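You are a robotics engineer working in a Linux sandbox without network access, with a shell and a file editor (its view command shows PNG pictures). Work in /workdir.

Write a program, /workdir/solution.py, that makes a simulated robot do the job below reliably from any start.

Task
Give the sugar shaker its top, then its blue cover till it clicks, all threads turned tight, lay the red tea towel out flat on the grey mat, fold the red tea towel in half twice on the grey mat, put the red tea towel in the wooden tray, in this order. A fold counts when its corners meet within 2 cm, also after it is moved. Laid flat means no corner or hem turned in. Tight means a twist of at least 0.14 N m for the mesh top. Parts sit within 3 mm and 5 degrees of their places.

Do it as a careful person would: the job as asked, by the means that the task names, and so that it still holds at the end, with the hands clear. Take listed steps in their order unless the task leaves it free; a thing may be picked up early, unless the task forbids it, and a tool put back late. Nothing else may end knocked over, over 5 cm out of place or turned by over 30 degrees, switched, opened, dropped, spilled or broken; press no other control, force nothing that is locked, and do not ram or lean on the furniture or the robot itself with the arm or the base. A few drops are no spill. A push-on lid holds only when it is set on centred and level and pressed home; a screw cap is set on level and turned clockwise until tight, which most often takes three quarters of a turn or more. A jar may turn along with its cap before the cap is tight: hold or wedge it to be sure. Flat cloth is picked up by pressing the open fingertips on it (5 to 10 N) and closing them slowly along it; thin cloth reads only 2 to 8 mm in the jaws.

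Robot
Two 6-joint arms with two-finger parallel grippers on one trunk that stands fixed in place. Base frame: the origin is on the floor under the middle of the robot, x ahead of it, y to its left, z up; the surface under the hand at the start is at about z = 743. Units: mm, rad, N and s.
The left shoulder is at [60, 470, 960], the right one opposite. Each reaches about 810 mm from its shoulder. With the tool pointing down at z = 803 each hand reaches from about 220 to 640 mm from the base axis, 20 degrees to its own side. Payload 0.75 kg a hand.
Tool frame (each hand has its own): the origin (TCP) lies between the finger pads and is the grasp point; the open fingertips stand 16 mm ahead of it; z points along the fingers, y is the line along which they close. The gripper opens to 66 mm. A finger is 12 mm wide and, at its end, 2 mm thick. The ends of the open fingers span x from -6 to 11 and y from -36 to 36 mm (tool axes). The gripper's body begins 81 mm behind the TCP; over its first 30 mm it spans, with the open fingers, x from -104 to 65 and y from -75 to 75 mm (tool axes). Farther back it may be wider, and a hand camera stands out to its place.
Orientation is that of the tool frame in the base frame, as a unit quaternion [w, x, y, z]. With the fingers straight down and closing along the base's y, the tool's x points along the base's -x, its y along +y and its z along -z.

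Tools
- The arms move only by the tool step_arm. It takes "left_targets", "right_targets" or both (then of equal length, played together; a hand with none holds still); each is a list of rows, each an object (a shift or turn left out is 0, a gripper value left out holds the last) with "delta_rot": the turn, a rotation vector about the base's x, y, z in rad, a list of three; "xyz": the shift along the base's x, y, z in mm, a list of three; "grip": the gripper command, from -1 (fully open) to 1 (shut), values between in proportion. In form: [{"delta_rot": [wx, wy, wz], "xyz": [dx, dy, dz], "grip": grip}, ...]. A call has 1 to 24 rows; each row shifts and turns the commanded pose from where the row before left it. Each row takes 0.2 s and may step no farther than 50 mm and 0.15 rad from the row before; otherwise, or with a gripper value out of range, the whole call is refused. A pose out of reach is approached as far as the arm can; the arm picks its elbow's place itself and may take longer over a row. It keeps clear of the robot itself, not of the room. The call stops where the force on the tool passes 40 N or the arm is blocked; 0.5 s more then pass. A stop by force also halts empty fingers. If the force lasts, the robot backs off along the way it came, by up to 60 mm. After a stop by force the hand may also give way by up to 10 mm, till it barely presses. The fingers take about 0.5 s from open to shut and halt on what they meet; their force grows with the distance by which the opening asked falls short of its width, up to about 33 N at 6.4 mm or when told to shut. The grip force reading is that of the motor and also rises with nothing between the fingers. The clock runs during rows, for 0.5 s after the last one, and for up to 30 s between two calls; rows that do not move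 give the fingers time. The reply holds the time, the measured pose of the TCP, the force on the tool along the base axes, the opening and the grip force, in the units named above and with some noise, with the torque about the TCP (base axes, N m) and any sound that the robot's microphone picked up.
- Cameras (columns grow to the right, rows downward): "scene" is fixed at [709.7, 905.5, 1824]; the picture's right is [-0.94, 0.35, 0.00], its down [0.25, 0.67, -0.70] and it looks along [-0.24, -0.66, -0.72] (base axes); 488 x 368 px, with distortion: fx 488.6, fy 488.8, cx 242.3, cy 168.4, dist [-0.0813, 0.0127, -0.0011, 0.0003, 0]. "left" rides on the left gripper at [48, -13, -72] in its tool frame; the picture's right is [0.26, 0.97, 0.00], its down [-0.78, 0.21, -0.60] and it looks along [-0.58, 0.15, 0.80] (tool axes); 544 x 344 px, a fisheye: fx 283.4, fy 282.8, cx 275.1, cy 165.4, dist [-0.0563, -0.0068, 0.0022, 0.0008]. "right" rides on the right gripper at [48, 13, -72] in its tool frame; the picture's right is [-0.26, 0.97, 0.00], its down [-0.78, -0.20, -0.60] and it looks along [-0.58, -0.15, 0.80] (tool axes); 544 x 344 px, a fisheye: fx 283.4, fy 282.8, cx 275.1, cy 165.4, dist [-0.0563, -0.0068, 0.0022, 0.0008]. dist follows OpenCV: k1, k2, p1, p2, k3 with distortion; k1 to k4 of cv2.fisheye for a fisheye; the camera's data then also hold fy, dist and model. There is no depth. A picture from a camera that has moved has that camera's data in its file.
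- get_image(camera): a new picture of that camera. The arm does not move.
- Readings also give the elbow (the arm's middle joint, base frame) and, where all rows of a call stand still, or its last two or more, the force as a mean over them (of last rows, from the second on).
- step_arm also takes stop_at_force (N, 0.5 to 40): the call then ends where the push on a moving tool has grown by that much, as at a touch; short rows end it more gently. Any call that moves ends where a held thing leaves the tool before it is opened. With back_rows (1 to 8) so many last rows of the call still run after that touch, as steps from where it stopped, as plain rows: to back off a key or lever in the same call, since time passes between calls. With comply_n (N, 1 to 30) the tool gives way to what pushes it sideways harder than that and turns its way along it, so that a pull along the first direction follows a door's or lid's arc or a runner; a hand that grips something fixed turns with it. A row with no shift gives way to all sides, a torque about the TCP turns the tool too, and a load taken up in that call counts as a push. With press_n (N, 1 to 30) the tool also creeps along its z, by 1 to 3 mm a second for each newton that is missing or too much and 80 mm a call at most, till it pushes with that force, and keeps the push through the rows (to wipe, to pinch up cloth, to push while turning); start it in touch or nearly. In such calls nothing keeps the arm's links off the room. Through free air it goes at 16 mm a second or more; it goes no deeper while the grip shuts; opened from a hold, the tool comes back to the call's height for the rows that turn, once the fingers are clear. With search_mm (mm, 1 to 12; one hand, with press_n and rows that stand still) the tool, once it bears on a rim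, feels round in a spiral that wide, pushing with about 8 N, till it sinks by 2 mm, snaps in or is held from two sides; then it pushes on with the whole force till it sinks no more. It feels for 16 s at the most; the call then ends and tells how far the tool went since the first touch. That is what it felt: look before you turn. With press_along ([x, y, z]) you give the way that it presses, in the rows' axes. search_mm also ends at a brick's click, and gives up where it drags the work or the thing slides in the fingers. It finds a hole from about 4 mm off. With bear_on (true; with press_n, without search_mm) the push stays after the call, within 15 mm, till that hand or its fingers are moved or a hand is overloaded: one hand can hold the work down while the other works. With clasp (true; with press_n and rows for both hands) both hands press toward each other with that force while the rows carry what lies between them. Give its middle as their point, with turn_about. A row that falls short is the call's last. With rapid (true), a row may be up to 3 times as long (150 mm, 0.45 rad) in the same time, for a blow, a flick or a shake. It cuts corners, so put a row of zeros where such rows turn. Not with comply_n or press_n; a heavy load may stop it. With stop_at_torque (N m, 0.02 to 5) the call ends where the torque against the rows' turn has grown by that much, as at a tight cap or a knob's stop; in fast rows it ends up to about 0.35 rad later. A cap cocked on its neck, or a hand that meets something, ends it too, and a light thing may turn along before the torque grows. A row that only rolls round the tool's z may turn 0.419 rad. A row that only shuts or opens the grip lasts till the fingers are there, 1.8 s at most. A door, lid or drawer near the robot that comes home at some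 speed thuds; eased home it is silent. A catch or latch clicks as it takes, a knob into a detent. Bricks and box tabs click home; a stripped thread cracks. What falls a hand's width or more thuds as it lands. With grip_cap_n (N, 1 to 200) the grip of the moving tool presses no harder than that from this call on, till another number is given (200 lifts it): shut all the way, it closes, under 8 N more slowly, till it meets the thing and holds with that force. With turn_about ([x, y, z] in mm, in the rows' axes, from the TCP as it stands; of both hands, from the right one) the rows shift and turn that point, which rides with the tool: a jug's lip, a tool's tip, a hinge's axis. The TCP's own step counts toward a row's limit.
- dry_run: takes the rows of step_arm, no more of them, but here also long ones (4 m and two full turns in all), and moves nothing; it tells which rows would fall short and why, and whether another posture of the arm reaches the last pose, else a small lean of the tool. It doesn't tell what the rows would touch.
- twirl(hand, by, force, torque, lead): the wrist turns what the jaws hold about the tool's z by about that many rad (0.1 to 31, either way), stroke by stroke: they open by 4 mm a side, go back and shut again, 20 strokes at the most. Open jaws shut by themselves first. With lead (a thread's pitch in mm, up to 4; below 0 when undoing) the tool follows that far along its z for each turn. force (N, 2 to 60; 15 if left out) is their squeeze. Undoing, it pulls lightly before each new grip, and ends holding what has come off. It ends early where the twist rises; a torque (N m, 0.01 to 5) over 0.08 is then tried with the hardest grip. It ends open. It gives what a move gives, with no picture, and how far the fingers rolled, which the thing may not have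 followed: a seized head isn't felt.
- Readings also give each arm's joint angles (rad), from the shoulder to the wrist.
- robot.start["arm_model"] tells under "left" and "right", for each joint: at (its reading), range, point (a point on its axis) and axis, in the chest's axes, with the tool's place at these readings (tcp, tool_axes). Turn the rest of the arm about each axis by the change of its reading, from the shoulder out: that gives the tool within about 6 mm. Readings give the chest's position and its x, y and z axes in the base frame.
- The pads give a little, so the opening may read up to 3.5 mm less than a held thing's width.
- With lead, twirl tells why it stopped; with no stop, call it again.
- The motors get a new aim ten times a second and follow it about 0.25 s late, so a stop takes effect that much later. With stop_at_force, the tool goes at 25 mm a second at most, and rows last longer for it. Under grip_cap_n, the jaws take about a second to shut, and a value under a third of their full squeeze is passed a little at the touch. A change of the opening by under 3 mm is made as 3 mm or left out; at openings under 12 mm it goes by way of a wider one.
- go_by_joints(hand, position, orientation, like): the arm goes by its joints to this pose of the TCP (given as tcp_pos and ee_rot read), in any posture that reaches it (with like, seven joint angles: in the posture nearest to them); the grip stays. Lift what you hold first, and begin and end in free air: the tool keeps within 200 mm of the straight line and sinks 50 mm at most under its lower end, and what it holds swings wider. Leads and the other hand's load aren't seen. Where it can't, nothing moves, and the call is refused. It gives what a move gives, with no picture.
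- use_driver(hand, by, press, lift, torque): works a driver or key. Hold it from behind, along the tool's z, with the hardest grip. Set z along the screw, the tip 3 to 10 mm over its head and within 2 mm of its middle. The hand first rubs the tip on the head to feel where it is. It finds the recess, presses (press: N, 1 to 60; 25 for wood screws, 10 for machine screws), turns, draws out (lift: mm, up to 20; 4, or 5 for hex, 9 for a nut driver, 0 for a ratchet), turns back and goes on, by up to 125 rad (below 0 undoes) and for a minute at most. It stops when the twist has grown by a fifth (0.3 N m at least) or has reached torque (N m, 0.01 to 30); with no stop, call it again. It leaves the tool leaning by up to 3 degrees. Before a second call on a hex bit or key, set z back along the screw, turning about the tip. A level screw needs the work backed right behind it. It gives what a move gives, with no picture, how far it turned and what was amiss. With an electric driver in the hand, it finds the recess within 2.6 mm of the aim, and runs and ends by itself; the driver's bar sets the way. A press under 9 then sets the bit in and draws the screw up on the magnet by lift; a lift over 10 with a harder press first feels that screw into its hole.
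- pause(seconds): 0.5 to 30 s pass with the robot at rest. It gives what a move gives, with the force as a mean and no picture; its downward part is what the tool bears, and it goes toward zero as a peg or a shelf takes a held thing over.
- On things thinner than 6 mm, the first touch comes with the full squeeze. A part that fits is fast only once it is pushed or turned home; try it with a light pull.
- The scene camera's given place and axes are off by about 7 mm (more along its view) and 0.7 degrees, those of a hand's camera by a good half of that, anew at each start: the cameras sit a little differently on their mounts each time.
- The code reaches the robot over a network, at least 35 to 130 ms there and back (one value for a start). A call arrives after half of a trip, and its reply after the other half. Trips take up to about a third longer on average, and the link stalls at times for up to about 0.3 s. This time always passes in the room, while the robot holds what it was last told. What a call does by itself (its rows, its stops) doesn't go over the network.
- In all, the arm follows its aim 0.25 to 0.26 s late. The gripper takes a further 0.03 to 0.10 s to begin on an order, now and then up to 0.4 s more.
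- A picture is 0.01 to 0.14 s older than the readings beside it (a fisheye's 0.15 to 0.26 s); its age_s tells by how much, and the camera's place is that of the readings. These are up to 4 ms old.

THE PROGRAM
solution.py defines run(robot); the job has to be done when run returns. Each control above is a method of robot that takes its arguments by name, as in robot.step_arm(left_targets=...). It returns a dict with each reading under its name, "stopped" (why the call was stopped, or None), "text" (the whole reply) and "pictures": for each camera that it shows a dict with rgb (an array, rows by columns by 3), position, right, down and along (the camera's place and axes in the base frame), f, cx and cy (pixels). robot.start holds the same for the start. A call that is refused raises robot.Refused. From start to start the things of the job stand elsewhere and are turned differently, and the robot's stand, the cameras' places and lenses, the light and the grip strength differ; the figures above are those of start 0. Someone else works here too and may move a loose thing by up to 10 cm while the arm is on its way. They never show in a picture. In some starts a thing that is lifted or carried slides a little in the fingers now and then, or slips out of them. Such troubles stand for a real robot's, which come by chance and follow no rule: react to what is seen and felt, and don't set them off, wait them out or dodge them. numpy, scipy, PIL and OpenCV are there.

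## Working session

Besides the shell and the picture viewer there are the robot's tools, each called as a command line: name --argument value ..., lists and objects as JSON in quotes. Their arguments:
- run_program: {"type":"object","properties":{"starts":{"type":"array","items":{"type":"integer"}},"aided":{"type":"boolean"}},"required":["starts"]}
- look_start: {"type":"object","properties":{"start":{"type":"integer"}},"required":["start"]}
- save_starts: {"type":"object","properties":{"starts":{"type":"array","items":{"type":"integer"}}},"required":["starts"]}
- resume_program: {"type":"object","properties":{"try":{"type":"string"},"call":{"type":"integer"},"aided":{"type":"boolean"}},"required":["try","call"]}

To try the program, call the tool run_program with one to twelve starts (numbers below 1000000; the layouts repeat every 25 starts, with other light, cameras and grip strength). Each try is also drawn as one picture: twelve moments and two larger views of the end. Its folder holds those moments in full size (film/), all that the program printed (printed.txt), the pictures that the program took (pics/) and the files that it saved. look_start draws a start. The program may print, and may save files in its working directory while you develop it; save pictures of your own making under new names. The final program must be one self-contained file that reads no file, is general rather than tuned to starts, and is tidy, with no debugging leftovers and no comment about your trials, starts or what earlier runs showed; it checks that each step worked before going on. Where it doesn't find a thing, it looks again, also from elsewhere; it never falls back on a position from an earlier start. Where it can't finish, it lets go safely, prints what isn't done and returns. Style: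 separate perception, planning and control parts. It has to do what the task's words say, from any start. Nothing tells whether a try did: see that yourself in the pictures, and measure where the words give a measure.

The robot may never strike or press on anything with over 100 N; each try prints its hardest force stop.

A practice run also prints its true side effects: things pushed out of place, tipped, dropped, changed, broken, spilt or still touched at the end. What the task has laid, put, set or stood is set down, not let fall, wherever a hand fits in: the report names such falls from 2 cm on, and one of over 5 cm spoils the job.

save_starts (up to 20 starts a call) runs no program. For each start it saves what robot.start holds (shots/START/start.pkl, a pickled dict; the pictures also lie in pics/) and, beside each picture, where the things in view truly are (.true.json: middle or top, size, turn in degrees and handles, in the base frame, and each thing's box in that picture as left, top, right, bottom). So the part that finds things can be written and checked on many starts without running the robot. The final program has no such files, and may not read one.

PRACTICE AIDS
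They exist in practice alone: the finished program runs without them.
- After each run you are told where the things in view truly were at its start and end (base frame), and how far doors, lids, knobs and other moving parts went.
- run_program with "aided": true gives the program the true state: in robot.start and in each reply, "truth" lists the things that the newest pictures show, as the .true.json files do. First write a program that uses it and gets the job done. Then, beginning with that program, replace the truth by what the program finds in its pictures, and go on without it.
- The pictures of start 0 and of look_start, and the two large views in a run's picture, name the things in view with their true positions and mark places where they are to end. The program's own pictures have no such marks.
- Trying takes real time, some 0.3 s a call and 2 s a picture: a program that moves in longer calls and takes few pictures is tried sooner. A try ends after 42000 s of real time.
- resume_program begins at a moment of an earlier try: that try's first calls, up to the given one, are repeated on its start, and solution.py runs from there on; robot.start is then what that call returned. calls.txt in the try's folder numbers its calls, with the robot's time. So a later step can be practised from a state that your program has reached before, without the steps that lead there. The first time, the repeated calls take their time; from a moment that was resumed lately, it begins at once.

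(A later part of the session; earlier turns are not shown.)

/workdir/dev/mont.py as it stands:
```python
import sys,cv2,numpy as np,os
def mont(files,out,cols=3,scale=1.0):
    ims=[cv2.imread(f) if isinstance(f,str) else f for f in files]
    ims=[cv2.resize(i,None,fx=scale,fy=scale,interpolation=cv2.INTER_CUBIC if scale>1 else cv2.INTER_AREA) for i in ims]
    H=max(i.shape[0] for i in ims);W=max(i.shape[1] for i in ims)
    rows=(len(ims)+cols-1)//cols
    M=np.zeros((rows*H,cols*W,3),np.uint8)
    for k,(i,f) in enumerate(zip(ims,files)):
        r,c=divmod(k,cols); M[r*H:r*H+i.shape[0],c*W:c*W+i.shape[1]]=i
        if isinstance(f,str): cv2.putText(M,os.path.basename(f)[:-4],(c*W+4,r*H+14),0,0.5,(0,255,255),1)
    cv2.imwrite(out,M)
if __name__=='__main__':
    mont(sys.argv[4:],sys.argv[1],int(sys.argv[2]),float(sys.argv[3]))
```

```bash
mkdir -p /workdir/src; cd /workdir/src; cat > 00_head.py <<'E'
"""Assemble the sugar shaker, then spread, fold and put away the red tea towel."""
import copy
import itertools

import cv2
import numpy as np
from scipy.optimize import least_squares
from scipy.spatial.transform import Rotation

HANDS = ("left", "right")
SIDE = {"left": 1.0, "right": -1.0}
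UP = np.array([0.0, 0.0, 1.0])

# Sizes of the things and heights of the surfaces, in mm.
TABLE_Z = 740.0
MAT_Z = 743.0
MAT_SIZE = np.array([350.0, 480.0])
TABLE_AREA = (240.0, 860.0, -720.0, 640.0)


class Failure(Exception):
    """A step could not be finished."""


# ======================================================================================
# Geometry
# ======================================================================================

def turn(vector):
    return cv2.Rodrigues(np.asarray(vector, float))[0]


def turn_vector(matrix):
    return Rotation.from_matrix(matrix).as_rotvec()


def unit(vector):
    vector = np.asarray(vector, float)
    return vector / np.maximum(np.linalg.norm(vector, axis=-1, keepdims=True), 1e-9)


def length(vector):
    return np.linalg.norm(vector, axis=-1)


def heading(vector):
    return float(np.arctan2(vector[1], vector[0]))


def level_direction(angle):
    return np.array([np.cos(angle), np.sin(angle), 0.0])


def wrap(angle):
    return (angle + np.pi) % (2 * np.pi) - np.pi


def at_height(point, z):
    return np.array([point[0], point[1], z], float)


def frame(position, axes=np.eye(3)):
    pose = np.eye(4)
    pose[:3, :3] = axes
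    pose[:3, 3] = position
    return pose


def inverse(pose):
    return frame(-pose[:3, :3].T @ pose[:3, 3], pose[:3, :3].T)


def carry(pose, points):
    return np.asarray(points, float) @ pose[:3, :3].T + pose[:3, 3]


def shifted(pose, shift):
    return frame(pose[:3, 3] + shift, pose[:3, :3])


def blend(start, end, share):
    axes = turn(share * turn_vector(end[:3, :3] @ start[:3, :3].T)) @ start[:3, :3]
    return frame(start[:3, 3] + share * (end[:3, 3] - start[:3, 3]), axes)


def pose_gap(start, end):
    """Distance and angle between two poses."""
    return length(end[:3, 3] - start[:3, 3]), length(turn_vector(end[:3, :3] @ start[:3, :3].T))


def tool_pose(position, azimuth, lean=0.0, roll=0.0):
    """The fingers point down, lean toward the azimuth and close across it."""
    axes = turn(azimuth * UP) @ turn([0, -lean, 0]) @ np.diag([-1.0, 1.0, -1.0]) @ turn(roll * UP)
    return frame(position, axes)


class Chain:
    """Kinematics of one arm."""

    JOINTS = [0, 1, 3, 4, 5, 6]

    def __init__(self, model, chest):
        self.home = np.array(model["at"])[self.JOINTS]
        self.points = np.array(model["point"])[self.JOINTS] + chest
        self.axes = unit(np.array(model["axis"])[self.JOINTS])
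        self.limits = np.array(model["range"])[self.JOINTS].T
        tool_axes = Rotation.from_matrix(np.array(model["tool_axes"]).T).as_matrix()
        self.tool = frame(np.array(model["tcp"]) + chest, tool_axes)
        self.shoulder = self.points[1]

    def links(self, joints):
        """The tool's pose and, for each joint, its axis and a point on it."""
        pose, axes, points = np.eye(4), [], []
        for axis, point, angle in zip(self.axes, self.points, joints - self.home):
            axes.append(pose[:3, :3] @ axis)
            points.append(carry(pose, point))
            rotation = turn(axis * angle)
            pose = pose @ frame(point - rotation @ point, rotation)
        return pose @ self.tool, np.array(axes), np.array(points)

    def pose(self, joints):
        return self.links(joints)[0]

    def solve(self, goal, joints):
        """Joint angles near the given ones that reach the goal, and the miss in mm."""
        for _ in range(40):
            pose, axes, points = self.links(joints)
            error = np.r_[goal[:3, 3] - pose[:3, 3], 200 * turn_vector(goal[:3, :3] @ pose[:3, :3].T)]
            if length(error) < 0.05:
                break
            jacobian = np.hstack([np.cross(axes, pose[:3, 3] - points), 200 * axes])
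            step = np.linalg.solve(jacobian @ jacobian.T + 25 * np.eye(6), jacobian @ error)
            joints = np.clip(joints + step * min(1.0, 0.4 / np.abs(step).max()), *self.limits)
        return joints, length(error)

E
cat > 10_camera.py <<'E'

# ======================================================================================
# Perception: cameras and pictures
# ======================================================================================

class Camera:
    """One picture together with the lens and the place it was taken from."""

    def __init__(self, picture):
        self.rgb = np.asarray(picture["rgb"], np.float32)
        axes = np.array([picture["right"], picture["down"], picture["along"]]).T
        self.pose = frame(picture["position"], Rotation.from_matrix(axes).as_matrix())
        self.focal = np.array([picture["f"], picture.get("fy", picture["f"])])
        self.centre = np.array([picture["cx"], picture["cy"]])
        self.dist = np.array(picture.get("dist", np.zeros(5)), float)
        self.fisheye = picture.get("model") == "fisheye"
        self.clear = np.ones(self.rgb.shape[:2], np.float32)

    @property
    def position(self):
        return self.pose[:3, 3]

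    def placed(self, pose):
        camera = copy.copy(self)
        camera.pose = pose
        return camera

    def _fisheye_gain(self, angle):
        square, k = np.minimum(angle * angle, 2.6), self.dist
        return 1 + square * (k[0] + square * (k[1] + square * (k[2] + square * k[3])))

    def _radial_terms(self, xy):
        x, y, k = xy[..., 0], xy[..., 1], self.dist
        square = np.minimum(x * x + y * y, 2.0)
        gain = 1 + square * (k[0] + square * (k[1] + square * k[4]))
        skew = np.stack([2 * k[2] * x * y + k[3] * (square + 2 * x * x),
                         k[2] * (square + 2 * y * y) + 2 * k[3] * x * y], -1)
        return gain[..., None], skew

    def project(self, points):
        local = (np.asarray(points, float) - self.position) @ self.pose[:3, :3]
        if self.fisheye:
            radius = np.hypot(local[..., 0], local[..., 1]) + 1e-9
            angle = np.arctan2(radius, local[..., 2])
            xy = local[..., :2] * (angle * self._fisheye_gain(angle) / radius)[..., None]
        else:
            xy = local[..., :2] / np.maximum(local[..., 2:], 1.0)
            gain, skew = self._radial_terms(xy)
            xy = xy * gain + skew
        return xy * self.focal + self.centre

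    def rays(self, pixels):
        bent = (np.asarray(pixels, float) - self.centre) / self.focal
        if self.fisheye:
            radius = angle = length(bent) + 1e-9
            for _ in range(6):
                angle = radius / self._fisheye_gain(angle)
            local = np.concatenate([bent * (np.sin(angle) / radius)[..., None], np.cos(angle)[..., None]], -1)
        else:
            xy = bent
            for _ in range(6):
                gain, skew = self._radial_terms(xy)
                xy = (bent - skew) / gain
            local = unit(np.concatenate([xy, np.ones_like(xy[..., :1])], -1))
        return local @ self.pose[:3, :3].T

    def on_plane(self, pixels, z):
        rays = self.rays(pixels)
        return self.position + rays * ((z - self.position[2]) / np.minimum(rays[..., 2], -1e-3))[..., None]

    def sees(self, pixels):
        """Whether these pixels lie in the picture and clear of the camera's own fingers."""
        return sample(self.clear, pixels) > 0.99

    def mask_fingers(self):
        """Marks the black fingers and the lens's dark rim, which reach in from the picture's sides."""
        grey = cv2.GaussianBlur(self.rgb.max(2), (0, 0), 1.0)
        dark = (grey < np.clip(0.3 * np.percentile(grey, 90), 45, 70)).astype(np.uint8)
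        _, labels = cv2.connectedComponents(dark)
        rim = np.unique(np.r_[labels[:, 0], labels[:, -1], labels[-1]])
        hidden = np.isin(labels, rim[rim > 0]).astype(np.uint8)
        self.clear = 1.0 - cv2.dilate(hidden, disc(4)).astype(np.float32)


def disc(radius):
    return cv2.getStructuringElement(cv2.MORPH_ELLIPSE, (2 * int(radius) + 1,) * 2)


def sample(image, pixels):
    """Interpolated values of an image at pixels of any array shape; 0 outside of it."""
    pixels = np.asarray(pixels, np.float32)
    flat = np.clip(pixels.reshape(-1, 2), -9, 9999)
    padded = np.vstack([flat, np.zeros((-len(flat) % 512 or (0 if len(flat) else 512), 2), np.float32)])
    values = cv2.remap(image, padded.reshape(-1, 512, 2), None, cv2.INTER_LINEAR)
    return values.reshape(len(padded), -1)[:len(flat)].reshape(pixels.shape[:-1] + image.shape[2:])


class Grid:
    """A level raster over the table: rows run along x, columns along y."""

    def __init__(self, area, step):
        self.origin, self.step = np.array([area[0], area[2]]), step
        self.xy = np.stack(np.meshgrid(np.arange(area[0], area[1], step), np.arange(area[2], area[3], step),
                                       indexing="ij"), -1)

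    def cell(self, points):
        """Column and row of points."""
        return ((np.asarray(points)[..., :2] - self.origin) / self.step)[..., ::-1]

    def place(self, cells):
        return np.asarray(cells, float)[..., ::-1] * self.step + self.origin

    def view(self, camera, z):
        """The picture as seen from above on the plane at height z, and where it is valid."""
        pixels = camera.project(np.dstack([self.xy, np.full(self.xy.shape[:2], z)]))
        return sample(camera.rgb, pixels), camera.sees(pixels)


def table_white(camera):
    """The colour in which this picture shows the bare table."""
    colours, valid = Grid(TABLE_AREA, 8.0).view(camera, TABLE_Z)
    colours = colours[valid]
    if len(colours) < 20:
        return np.full(3, 200.0)
    level = colours.min(1)
    return np.maximum(np.median(colours[level >= np.percentile(level, 80)], axis=0), 30.0)


def peak_offsets(scores):
    """For each row, the interpolated index of its highest score, and that score."""
    rows = np.arange(len(scores))
    best = np.clip(scores.argmax(1), 1, scores.shape[1] - 2)
    before, peak, after = scores[rows, best - 1], scores[rows, best], scores[rows, best + 1]
    return best + np.clip(0.5 * (before - after) / np.minimum(before - 2 * peak + after, -1e-6), -0.5, 0.5), peak


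def picture_normals(camera, points, tangents, outward):
    """Pixels of outline points and the outline's outward normals in the picture."""
    pixels = camera.project(points)
    along = camera.project(points + tangents) - pixels
    normals = unit(np.stack([-along[:, 1], along[:, 0]], 1))
    return pixels, normals * np.sign(np.sum((camera.project(points + outward) - pixels) * normals, 1))[:, None]


# ======================================================================================
# Perception: the mat, and calibration on its edges
# ======================================================================================

def best_rectangle(grid, inside, outside, size, rim, angles):
    """The rectangle that best covers one score map and is rimmed by another: x, y, angle, score."""
    reach = int((np.hypot(*size) / 2 + rim) / grid.step) + 1
    local = np.mgrid[-reach:reach + 1, -reach:reach + 1].transpose(1, 2, 0) * grid.step
    best = (0.0, 0.0, 0.0, -np.inf)
    for angle in angles:
        beyond = (np.abs(local @ turn(angle * UP)[:2, :2]) - size / 2).max(2)
        score = 0.0
        for values, kernel in ((inside, beyond < 0), (outside, (beyond > 0) & (beyond < rim))):
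            score = score + cv2.filter2D(values.astype(np.float32), -1, (kernel / kernel.sum()).astype(np.float32),
                                         borderType=cv2.BORDER_CONSTANT) / 2
        cell = np.unravel_index(score.argmax(), score.shape)
        if score[cell] > best[3]:
            best = (*grid.xy[cell], angle, score[cell])
    return best


def find_mat(cameras):
    """Rough x, y and angle of the mat, or None."""
    grid = Grid(TABLE_AREA, 5.0)
    grey_blue, bright = np.zeros((2,) + grid.xy.shape[:2])
    for camera in cameras:
        colours, valid = grid.view(camera, MAT_Z)
        colours = colours / table_white(camera)
        level = colours.mean(2)
        grey_blue += valid & (level > 0.22) & (level < 0.72) & (colours[..., 2] > 1.04 * colours[..., 0])
        bright += valid & (level > 0.72) & (colours[..., 2] > 0.85 * colours[..., 0])
    contrast = np.clip(grey_blue - bright, -1, 1)
    *mat, score = best_rectangle(grid, contrast, -contrast, MAT_SIZE, 20.0, np.radians(np.arange(-30, 31, 3)))
    return np.array(mat) if score > 0.4 else None


def mat_frame(mat):
    return frame(at_height(mat, MAT_Z), turn(mat[2] * UP))


def mat_edges(camera, mat, reach):
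    """Points on the mat's edge in its own frame, where the picture shows them, and the normals there."""
    points, outward = [], []
    for axis, sign in itertools.product((0, 1), (-1, 1)):
        for place in np.arange(8 - MAT_SIZE[1 - axis] / 2, MAT_SIZE[1 - axis] / 2 - 7, 12.0):
            outward.append(sign * np.eye(3)[axis])
            points.append(outward[-1] * MAT_SIZE[axis] / 2 + place * np.eye(3)[1 - axis])
    points, outward, pose = np.array(points), np.array(outward), mat_frame(mat)
    side_shows = np.sum((carry(inverse(pose), camera.position) - points) * outward, 1) > 0
    points[side_shows, 2] = TABLE_Z - MAT_Z
    outward = outward @ pose[:3, :3].T
    pixels, normals = picture_normals(camera, carry(pose, points), np.cross(outward, UP), outward)
    steps = np.arange(-reach - 4, reach + 4.1, 0.5)
    probes = pixels[:, None] + normals[:, None] * steps[:, None]
    colours = sample(cv2.GaussianBlur(camera.rgb, (0, 0), 0.7), probes) + 1.0
    grey, blueness, seen = colours.mean(2), colours[..., 2] / colours[..., 0], camera.sees(probes)
    inner, outer = np.s_[:, :-16], np.s_[:, 16:]
    likely = (seen[inner] & seen[outer] & (grey[inner] > 0.25 * grey[outer]) & (grey[outer] > 1.25 * grey[inner])
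              & (blueness[inner] > 1.04 * blueness[outer]) & (blueness[outer] > 0.7 * blueness[inner]))
    index, rise = peak_offsets(np.where(likely, grey[:, 9:-7] - grey[:, 7:-9], 0.0))
    found = rise > 6
    pixels = pixels + normals * (0.5 * index - reach)[:, None]
    return points[found], pixels[found], normals[found]


class Calibration:
    """Offsets of the joint readings, errors of the camera mounts, and the place of the mat."""

    JOINT_SPREAD = np.array([0.02, 0.02, 0.02, 0.04, 0.03, 0.06])
    HAND_SPREAD = np.array([4.0, 4.0, 4.0, 0.006, 0.006, 0.006])
    SCENE_SPREAD = np.array([8.0, 8.0, 12.0, 0.012, 0.012, 0.012])
    MAT_SPREAD = np.array([30.0, 30.0, 0.1])

    def __init__(self, chains):
        self.chains = chains
        self.offsets = {hand: np.zeros(6) for hand in HANDS}
        self.mounts = {name: np.zeros(6) for name in HANDS + ("scene",)}
        self.mat = None

    def correction(self, hand, joints):
        """Takes poses that the readings give at these joint angles to the true ones."""
        chain = self.chains[hand]
        return chain.pose(joints + self.offsets[hand]) @ inverse(chain.pose(joints))

    def corrected(self, name, camera, joints):
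        mount = self.mounts[name]
        pose = camera.pose @ frame(mount[:3], turn(mount[3:]))
        return camera.placed(pose if name == "scene" else self.correction(name, joints) @ pose)

    def fit(self, shots):
        """Adjusts everything to the mat's edges in (name, camera, joints) shots; gives the agreeing points' count."""
        blocks = [self.offsets[hand] for hand in HANDS] + list(self.mounts.values()) + [self.mat]
        spread = np.concatenate([self.JOINT_SPREAD] * 2 + [self.HAND_SPREAD] * 2 + [self.SCENE_SPREAD, self.MAT_SPREAD])
        expected = np.r_[np.zeros(30), self.mat]
        scaled = (np.concatenate(blocks) - expected) / spread

        def misses(values):
            for block, part in zip(blocks, np.split(expected + values * spread, np.arange(6, 31, 6))):
                block[:] = part
            pose = mat_frame(self.mat)
            return [np.sum((self.corrected(*shot).project(carry(pose, points)) - pixels) * normals, 1)
                    for shot, (points, pixels, normals) in zip(shots, edges)]

        for reach in (30, 12, 5, 3):
            edges = [mat_edges(self.corrected(*shot), self.mat, reach) for shot in shots]
            scale = max(reach / 8, 0.4)
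            scaled = least_squares(lambda values: np.r_[np.concatenate(misses(values)) / scale, values], scaled,
                                   loss="soft_l1" if reach > 5 else "cauchy", max_nfev=6).x
            agreeing = [int(np.sum(np.abs(miss) < 1.0)) for miss in misses(scaled)]
        return agreeing

E
cat > ../dev/lib.py <<'E'
import glob,os
_src=''.join(open(f).read() for f in sorted(glob.glob('/workdir/src/[0-8]*.py')))
exec(compile(_src,'lib','exec'))
import pickle,json,time,sys
from mont import mont
np.set_printoptions(precision=2,suppress=True,linewidth=200)
def bgr(a): return np.clip(a[...,::-1],0,255).astype(np.uint8).copy()
E
cat > ../dev/t1.py <<'E'
from lib import *
bad=0
for s in range(40):
    st=pickle.load(open(f'../shots/{s}/start.pkl','rb')); t={x['name']:x for x in json.load(open(f'../shots/{s}/pics/000_scene.true.json'))['things']}
    m=find_mat([Camera(st['pictures']['scene'])])
    e=None if m is None else np.r_[m[:2]-t['grey mat']['top'][:2],np.degrees(m[2])].round()
    print(s,e,end='; ')
print()
for run in ['005_start3','005_start4','005_start5','005_start6','005_start12','005_start13']:
    L=pickle.load(open(f'../runs/{run}/log.pkl','rb')); st=L[0][1]
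    chains={h:Chain(st['arm_model'][h],np.array([0,0,960.])) for h in HANDS}
    shots=[]
    for e in L:
        if e[0]=='pic':
            c=Camera(e[1]['pictures'][e[3]])
            if e[3]!='scene': c.mask_fingers()
            shots.append((e[3],c,None if e[3]=='scene' else np.array(e[4][e[3]+'_joint angles'])[Chain.JOINTS]))
    res=[]
    for sub in (shots[:1]+shots[1::7],shots[:1]+shots[4::7],shots[:1]+shots[2::2]):
        cal=Calibration(chains); cal.mat=find_mat([shots[0][1]]); t0=time.time(); n=cal.fit(sub)
        res.append(cal); print(run[4:],len(sub),'%.1fs'%(time.time()-t0),min(n),'mat',cal.mat[:2]-[t for t in st['truth'] if t['name']=='grey mat'][0]['top'][:2],np.degrees(cal.mat[2]).round(2),end=' ')
        for h in HANDS:
            T=chains[h].solve(tool_pose([420,SIDE[h]*60,780],-SIDE[h]*.8),np.array([.8,.6,1.2,0,1.3,0]))[0]
            print((cal.correction(h,T)@chains[h].pose(T))[:3,3]-[420,SIDE[h]*60,780],cal.mounts[h][:3].round(1),end=' ')
        print()
    ims=[]
    for h in HANDS:
        for shot in [s for s in shots if s[0]==h][:1]:
            c=cal.corrected(*shot); T=cal.chains[h].pose(shot[2]+cal.offsets[h])
            im=(255*(c.rgb[...,::-1]/255.)**0.5).astype(np.uint8); im=cv2.resize(im,None,fx=3,fy=3,interpolation=cv2.INTER_CUBIC)
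            for X in [(x,y,z) for x in(-2,9) for y in(-33,33) for z in (14,)]:
                u=c.project(carry(T,X))*3+1; cv2.circle(im,tuple(np.round(u).astype(int)),3,(0,0,255),-1)
            ims.append(im[200:520,420:1300])
    cv2.imwrite(f'../view/f_{run}.png',np.hstack(ims))
E
cd ../dev; python3 t1.py; python3 mont.py ../view/a.png 1 0.8 ../view/f_005*
```

```text
0 [ -3. -15.   0.]; 1 [-28.  20.   0.]; 2 [2. 5. 0.]; 3 [  2. -20.   0.]; 4 [-8. -5.  0.]; 5 [  7. -20.   0.]; 6 [-8. 10.  0.]; 7 [  7. -20.   0.]; 8 [12.  5.  0.]; 9 [-13. -15.   0.]; 10 [ -3. -20.   0.]; 11 [-3.  5.  0.]; 12 [  2. -15.   0.]; 13 [-3. 15.  0.]; 14 [2. 0. 0.]; 15 [7. 5. 0.]; 16 [7. 5. 0.]; 17 [-8. -5.  0.]; 18 [ 7. -5.  0.]; 19 [  7. -25.   0.]; 20 [ 7. 40.  0.]; 21 [-13.  10.   0.]; 22 [-18.   5.   0.]; 23 [2. 5. 0.]; 24 [-3. -5.  0.]; 25 [  2. -10.   0.]; 26 [-13.  10.   0.]; 27 [  2. -25.   0.]; 28 [2. 5. 0.]; 29 [  7. -15.   0.]; 30 [-13.  -5.   0.]; 31 [-8. 10.  0.]; 32 [ 7. -5.  0.]; 33 [-13. -15.   0.]; 34 [ 2. 10.  0.]; 35 [  7. -10.   0.]; 36 [-3.  0.  0.]; 37 [12. 20.  0.]; 38 [ 2. 25.  0.]; 39 [2. 0. 0.]; 
start3 17 2.7s 65 mat [-0.83 -0.21] -0.08 [-0.37 -2.27  2.73] [ 0.5 -0.3 -3.4] [-0.58 -0.6  -0.95] [-2.6  1.1 -4.2] 
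start3 16 2.5s 60 mat [-0.37 -0.93] -0.19 [-0.55 -2.43  2.01] [ 1.3  0.4 -3.8] [ 0.2  -1.43 -0.02] [-1.9  0.7 -3.9] 
start3 55 8.3s 59 mat [-0.3  -0.79] -0.3 [-0.36 -3.14  1.26] [ 1.4 -0.1 -4.5] [ 0.02 -1.33  0.02] [-1.9  0.4 -3.8] 
start4 17 2.6s 18 mat [-4.94  0.01] -0.02 [-3.32  2.01  0.74] [-1.8  0.6  2.1] [-3.25 -3.29 -1.34] [3.4 1.5 1.1] 
start4 16 2.4s 28 mat [-2.33 -1.  ] -0.11 [-2.5   1.77  0.33] [0.1 1.5 2.6] [-1.96 -4.26 -1.82] [3.4 2.3 0.9] 
start4 55 9.1s 17 mat [-3.94 -0.97] -0.1 [-3.24  1.12  0.33] [-0.6  0.7  2.2] [-2.77 -3.97 -2.01] [3.  1.9 0.6] 
start5 17 2.4s 26 mat [-2.66 -0.1 ] 0.05 [-1.7   2.52 -0.28] [ 0.1 -1.8  6.9] [-2.51 -1.14 -0.74] [-1.  -3.2 -1.2] 
start5 16 2.1s 40 mat [-1.66 -0.41] -0.13 [-1.41  2.57 -0.74] [ 1.9 -0.9  6.8] [-1.51 -2.14  0.38] [-0.9 -2.5 -0.7] 
start5 55 7.4s 35 mat [-3.1   0.43] 0.04 [-1.9   2.67 -0.22] [ 0.3 -2.   6.5] [-3.1  -0.87 -0.81] [-2.2 -2.5 -1.6] 
start6 17 2.5s 74 mat [-1.18  3.02] 0.46 [-0.71  7.6   1.28] [ 1.7 -2.2 -3.9] [-1.53  3.51 -0.1 ] [ -0.5  -2.6 -11.4] 
start6 16 2.2s 65 mat [-0.16  2.27] 0.4 [-0.48  7.71  0.8 ] [ 2.3 -1.4 -3.7] [-0.49  2.81 -0.14] [ -0.3  -2.2 -11.3] 
start6 55 9.1s 61 mat [-1.31  2.93] 0.47 [-1.04  7.36  0.49] [ 2.  -1.9 -4.5] [-1.38  3.4   0.26] [ -0.2  -2.6 -11.3] 
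start12 17 2.4s 72 mat [0.62 1.13] 0.14 [ 0.89  0.19 -2.33] [ 2.3 -5.6 -4.6] [-0.    4.73 -0.19] [ 1.3  2.8 -4.5] 
start12 16 2.1s 66 mat [1.47 1.07] 0.1 [ 1.25  0.65 -0.97] [ 4.6 -5.2 -3.8] [0.52 4.02 1.57] [ 1.   2.5 -3. ] 
start12 55 8.4s 64 mat [1.43 1.01] 0.07 [ 1.2   0.64 -0.58] [ 4.8 -5.3 -3.5] [0.73 4.16 0.53] [-4.6  2.8 -3.7] 
start13 17 2.6s 66 mat [-1.17 -2.48] -0.57 [-0.22 -6.67  1.34] [1.2 1.1 1.1] [-0.06 -5.74 -1.06] [-2.2  5.6 -4.4] 
start13 16 2.7s 68 mat [-2.19 -1.36] -0.39 [ 0.23 -6.    0.92] [-1.4  0.6  0.2] [-0.99 -4.84 -0.2 ] [-2.4  5.2 -3.7] 
start13 55 8.4s 58 mat [-1.22 -2.67] -0.6 [-0.04 -6.68  0.96] [1.1 1.5 0.8] [ 0.27 -6.23 -0.08] [-2.3  5.  -3.7] 
```

View /workdir/view/a.png

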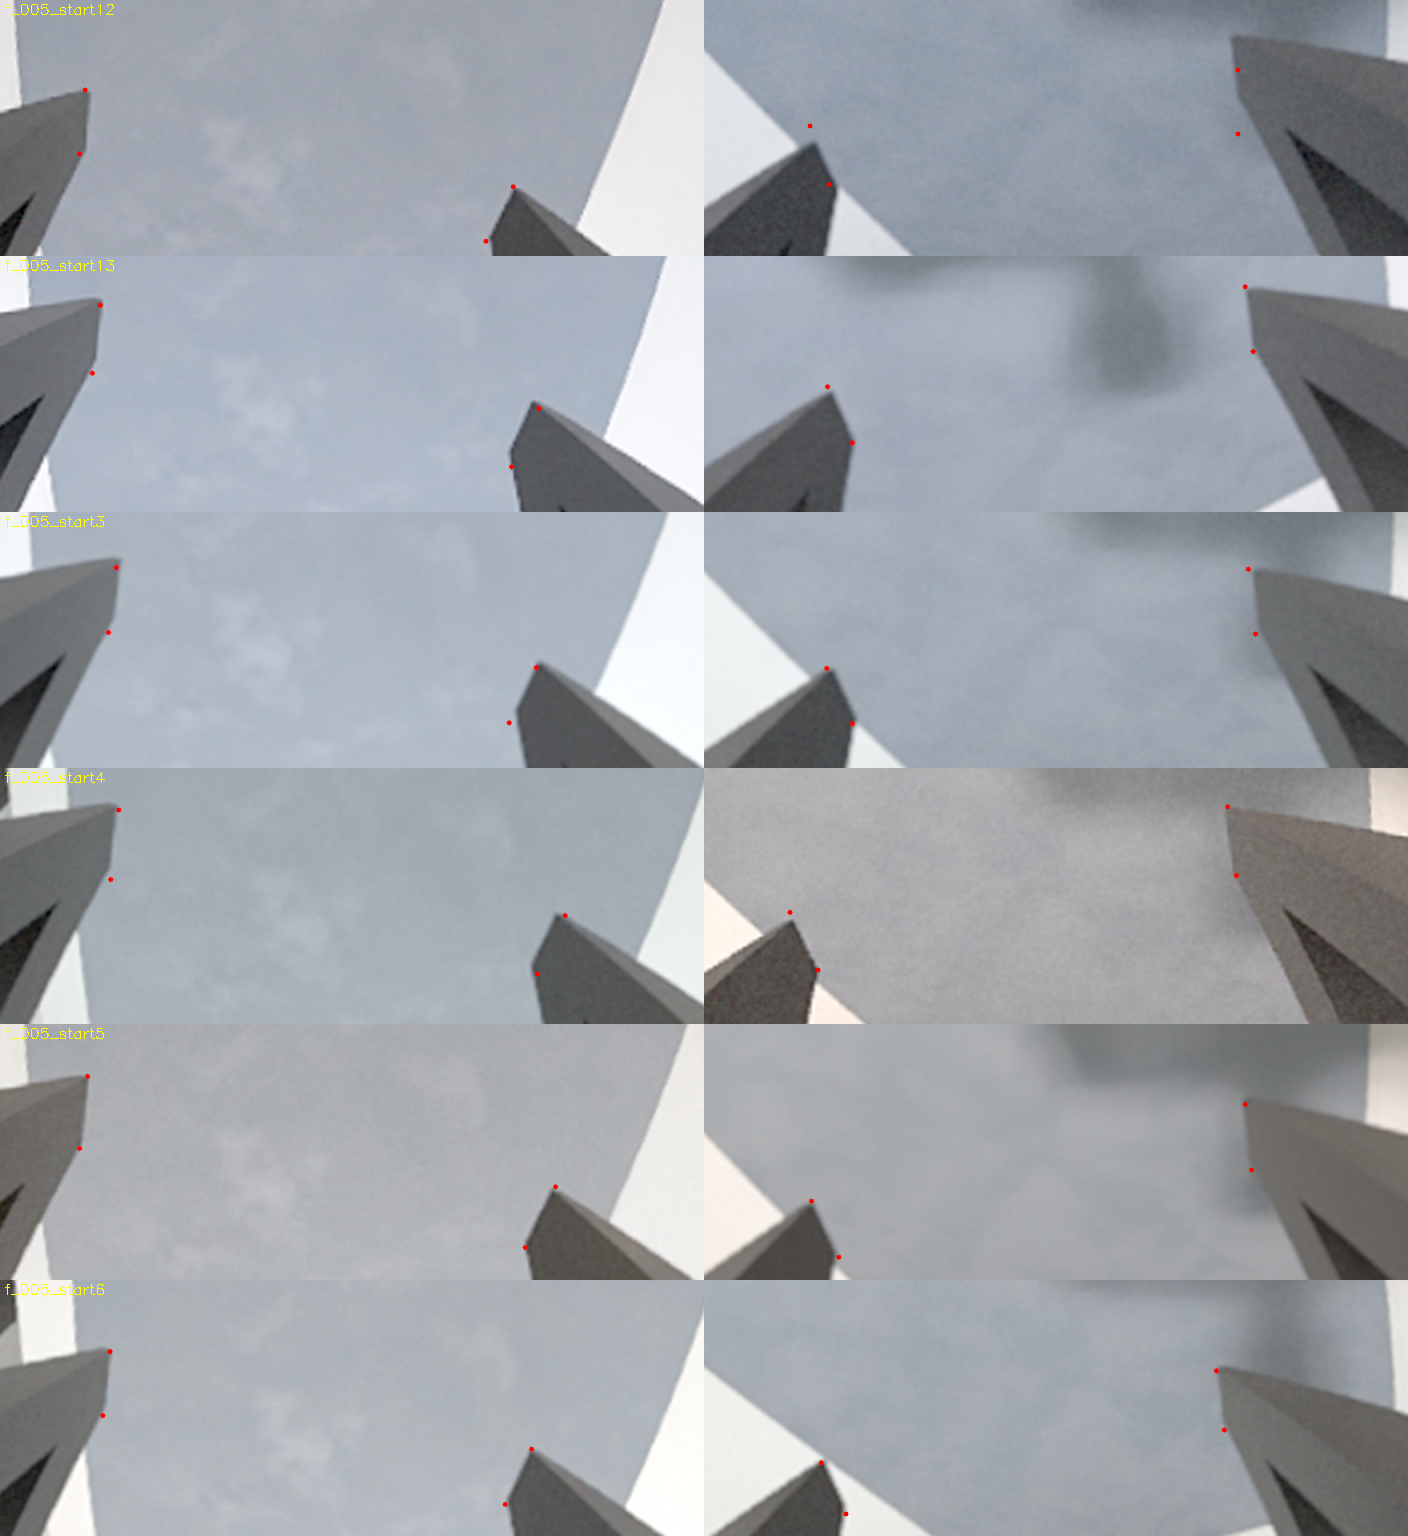

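```bash
cd /workdir/dev; cat > t2.py <<'E'
from lib import *
views=[]
for run in ['005_start3','005_start4','005_start5','005_start6','005_start12','005_start13']:
    L=pickle.load(open(f'../runs/{run}/log.pkl','rb')); st=L[0][1]
    chains={h:Chain(st['arm_model'][h],np.array([0,0,960.])) for h in HANDS}
    shots=[]
    for e in L:
        if e[0]=='pic':
            c=Camera(e[1]['pictures'][e[3]])
            if e[3]!='scene': c.mask_fingers()
            shots.append((e[3],c,None if e[3]=='scene' else np.array(e[4][e[3]+'_joint angles'])[Chain.JOINTS]))
    cal=Calibration(chains); cal.mat=find_mat([shots[0][1]]); cal.fit(shots[:1]+shots[1::3])
    for h in HANDS:
        S=[s for s in shots if s[0]==h]
        c=cal.corrected(*S[0]); T=cal.chains[h].pose(S[0][2]+cal.offsets[h]); c=c.placed(inverse(T)@c.pose)
        c.rgb=np.median([s[1].rgb for s in S],axis=0)
        views.append((run,h,c.pose,c.rgb))
pickle.dump(views,open('fviews.pkl','wb'))
E
python3 t2.py; cat > t3.py <<'E'
from lib import *
views=pickle.load(open('fviews.pkl','rb')); st=pickle.load(open('../shots/0/start.pkl','rb'))
base=Camera(st['pictures']['left'])
def edge(c,P,out):
    T=np.gradient(P,axis=0); px,n=picture_normals(c,P,unit(T),out)
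    s=np.arange(-14,14.1,.5); g=sample(cv2.GaussianBlur(c.rgb.mean(2),(0,0),.7),px[:,None]+n[:,None]*s[:,None])
    i,_=peak_offsets(g[:,2:]-g[:,:-2]); off=s[1]+.5*i
    gain=np.sum((c.project(P+out)-px)*n,1)
    return off/gain
np.set_printoptions(precision=1)
for far in (1,-1):
  print('finger',far)
  R=[]
  for run,h,pose,rgb in views:
    c=base.placed(pose); c.rgb=rgb; y=33*far*SIDE[h]
    tip=np.array([[x,y,14] for x in (0.5,3.5,6.5)])
    low=np.array([[-2-.2*(14-z),y,z] for z in (8,2,-4,-10,-16)])
    up=np.array([[9,y+np.sign(y)*.45*(14-z),z] for z in (8,2,-4,-10,-16)])
    R.append(np.r_[edge(c,tip,np.array([0,-np.sign(y),0])),edge(c,low,np.array([0,-np.sign(y),0])),edge(c,up,np.array([1.,0,0]))])
  R=np.array(R); print(np.median(R,0)); print(np.median(abs(R-np.median(R,0)),0)); print(np.median(R-R[:,[1]*8+[8]*5],0)); print(np.std(R-R[:,[1]*8+[8]*5],0))
E
python3 t3.py
```

```text
finger 1
[ 0.6  0.7  0.7 -0.  -0.  -0.  -0.1 -0.1  1.6  2.9  4.2  4.6  1.3]
[0.4 0.4 0.4 0.6 0.5 0.5 0.5 0.5 0.4 0.4 0.3 0.5 0.9]
[-0.   0.   0.  -0.8 -0.8 -0.8 -0.7 -0.7  0.   1.2  2.5  3.3 -0.4]
[0.1 0.  0.1 0.5 0.6 0.5 0.6 0.6 0.  0.1 0.1 1.8 2. ]
finger -1
[ 0.4  0.4  0.3 -0.6 -0.8 -1.1 -1.3 -1.5  2.4  3.8  4.4  3.   1.1]
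[0.2 0.4 0.3 0.3 0.3 0.3 0.3 0.2 0.5 0.5 0.4 1.9 1. ]
[-0.   0.  -0.  -0.8 -1.1 -1.3 -1.6 -1.8  0.   1.4  2.5 -0.1 -0.8]
[0.1 0.  0.1 0.3 0.3 0.3 0.3 0.3 0.  0.1 2.2 2.6 1.5]
```

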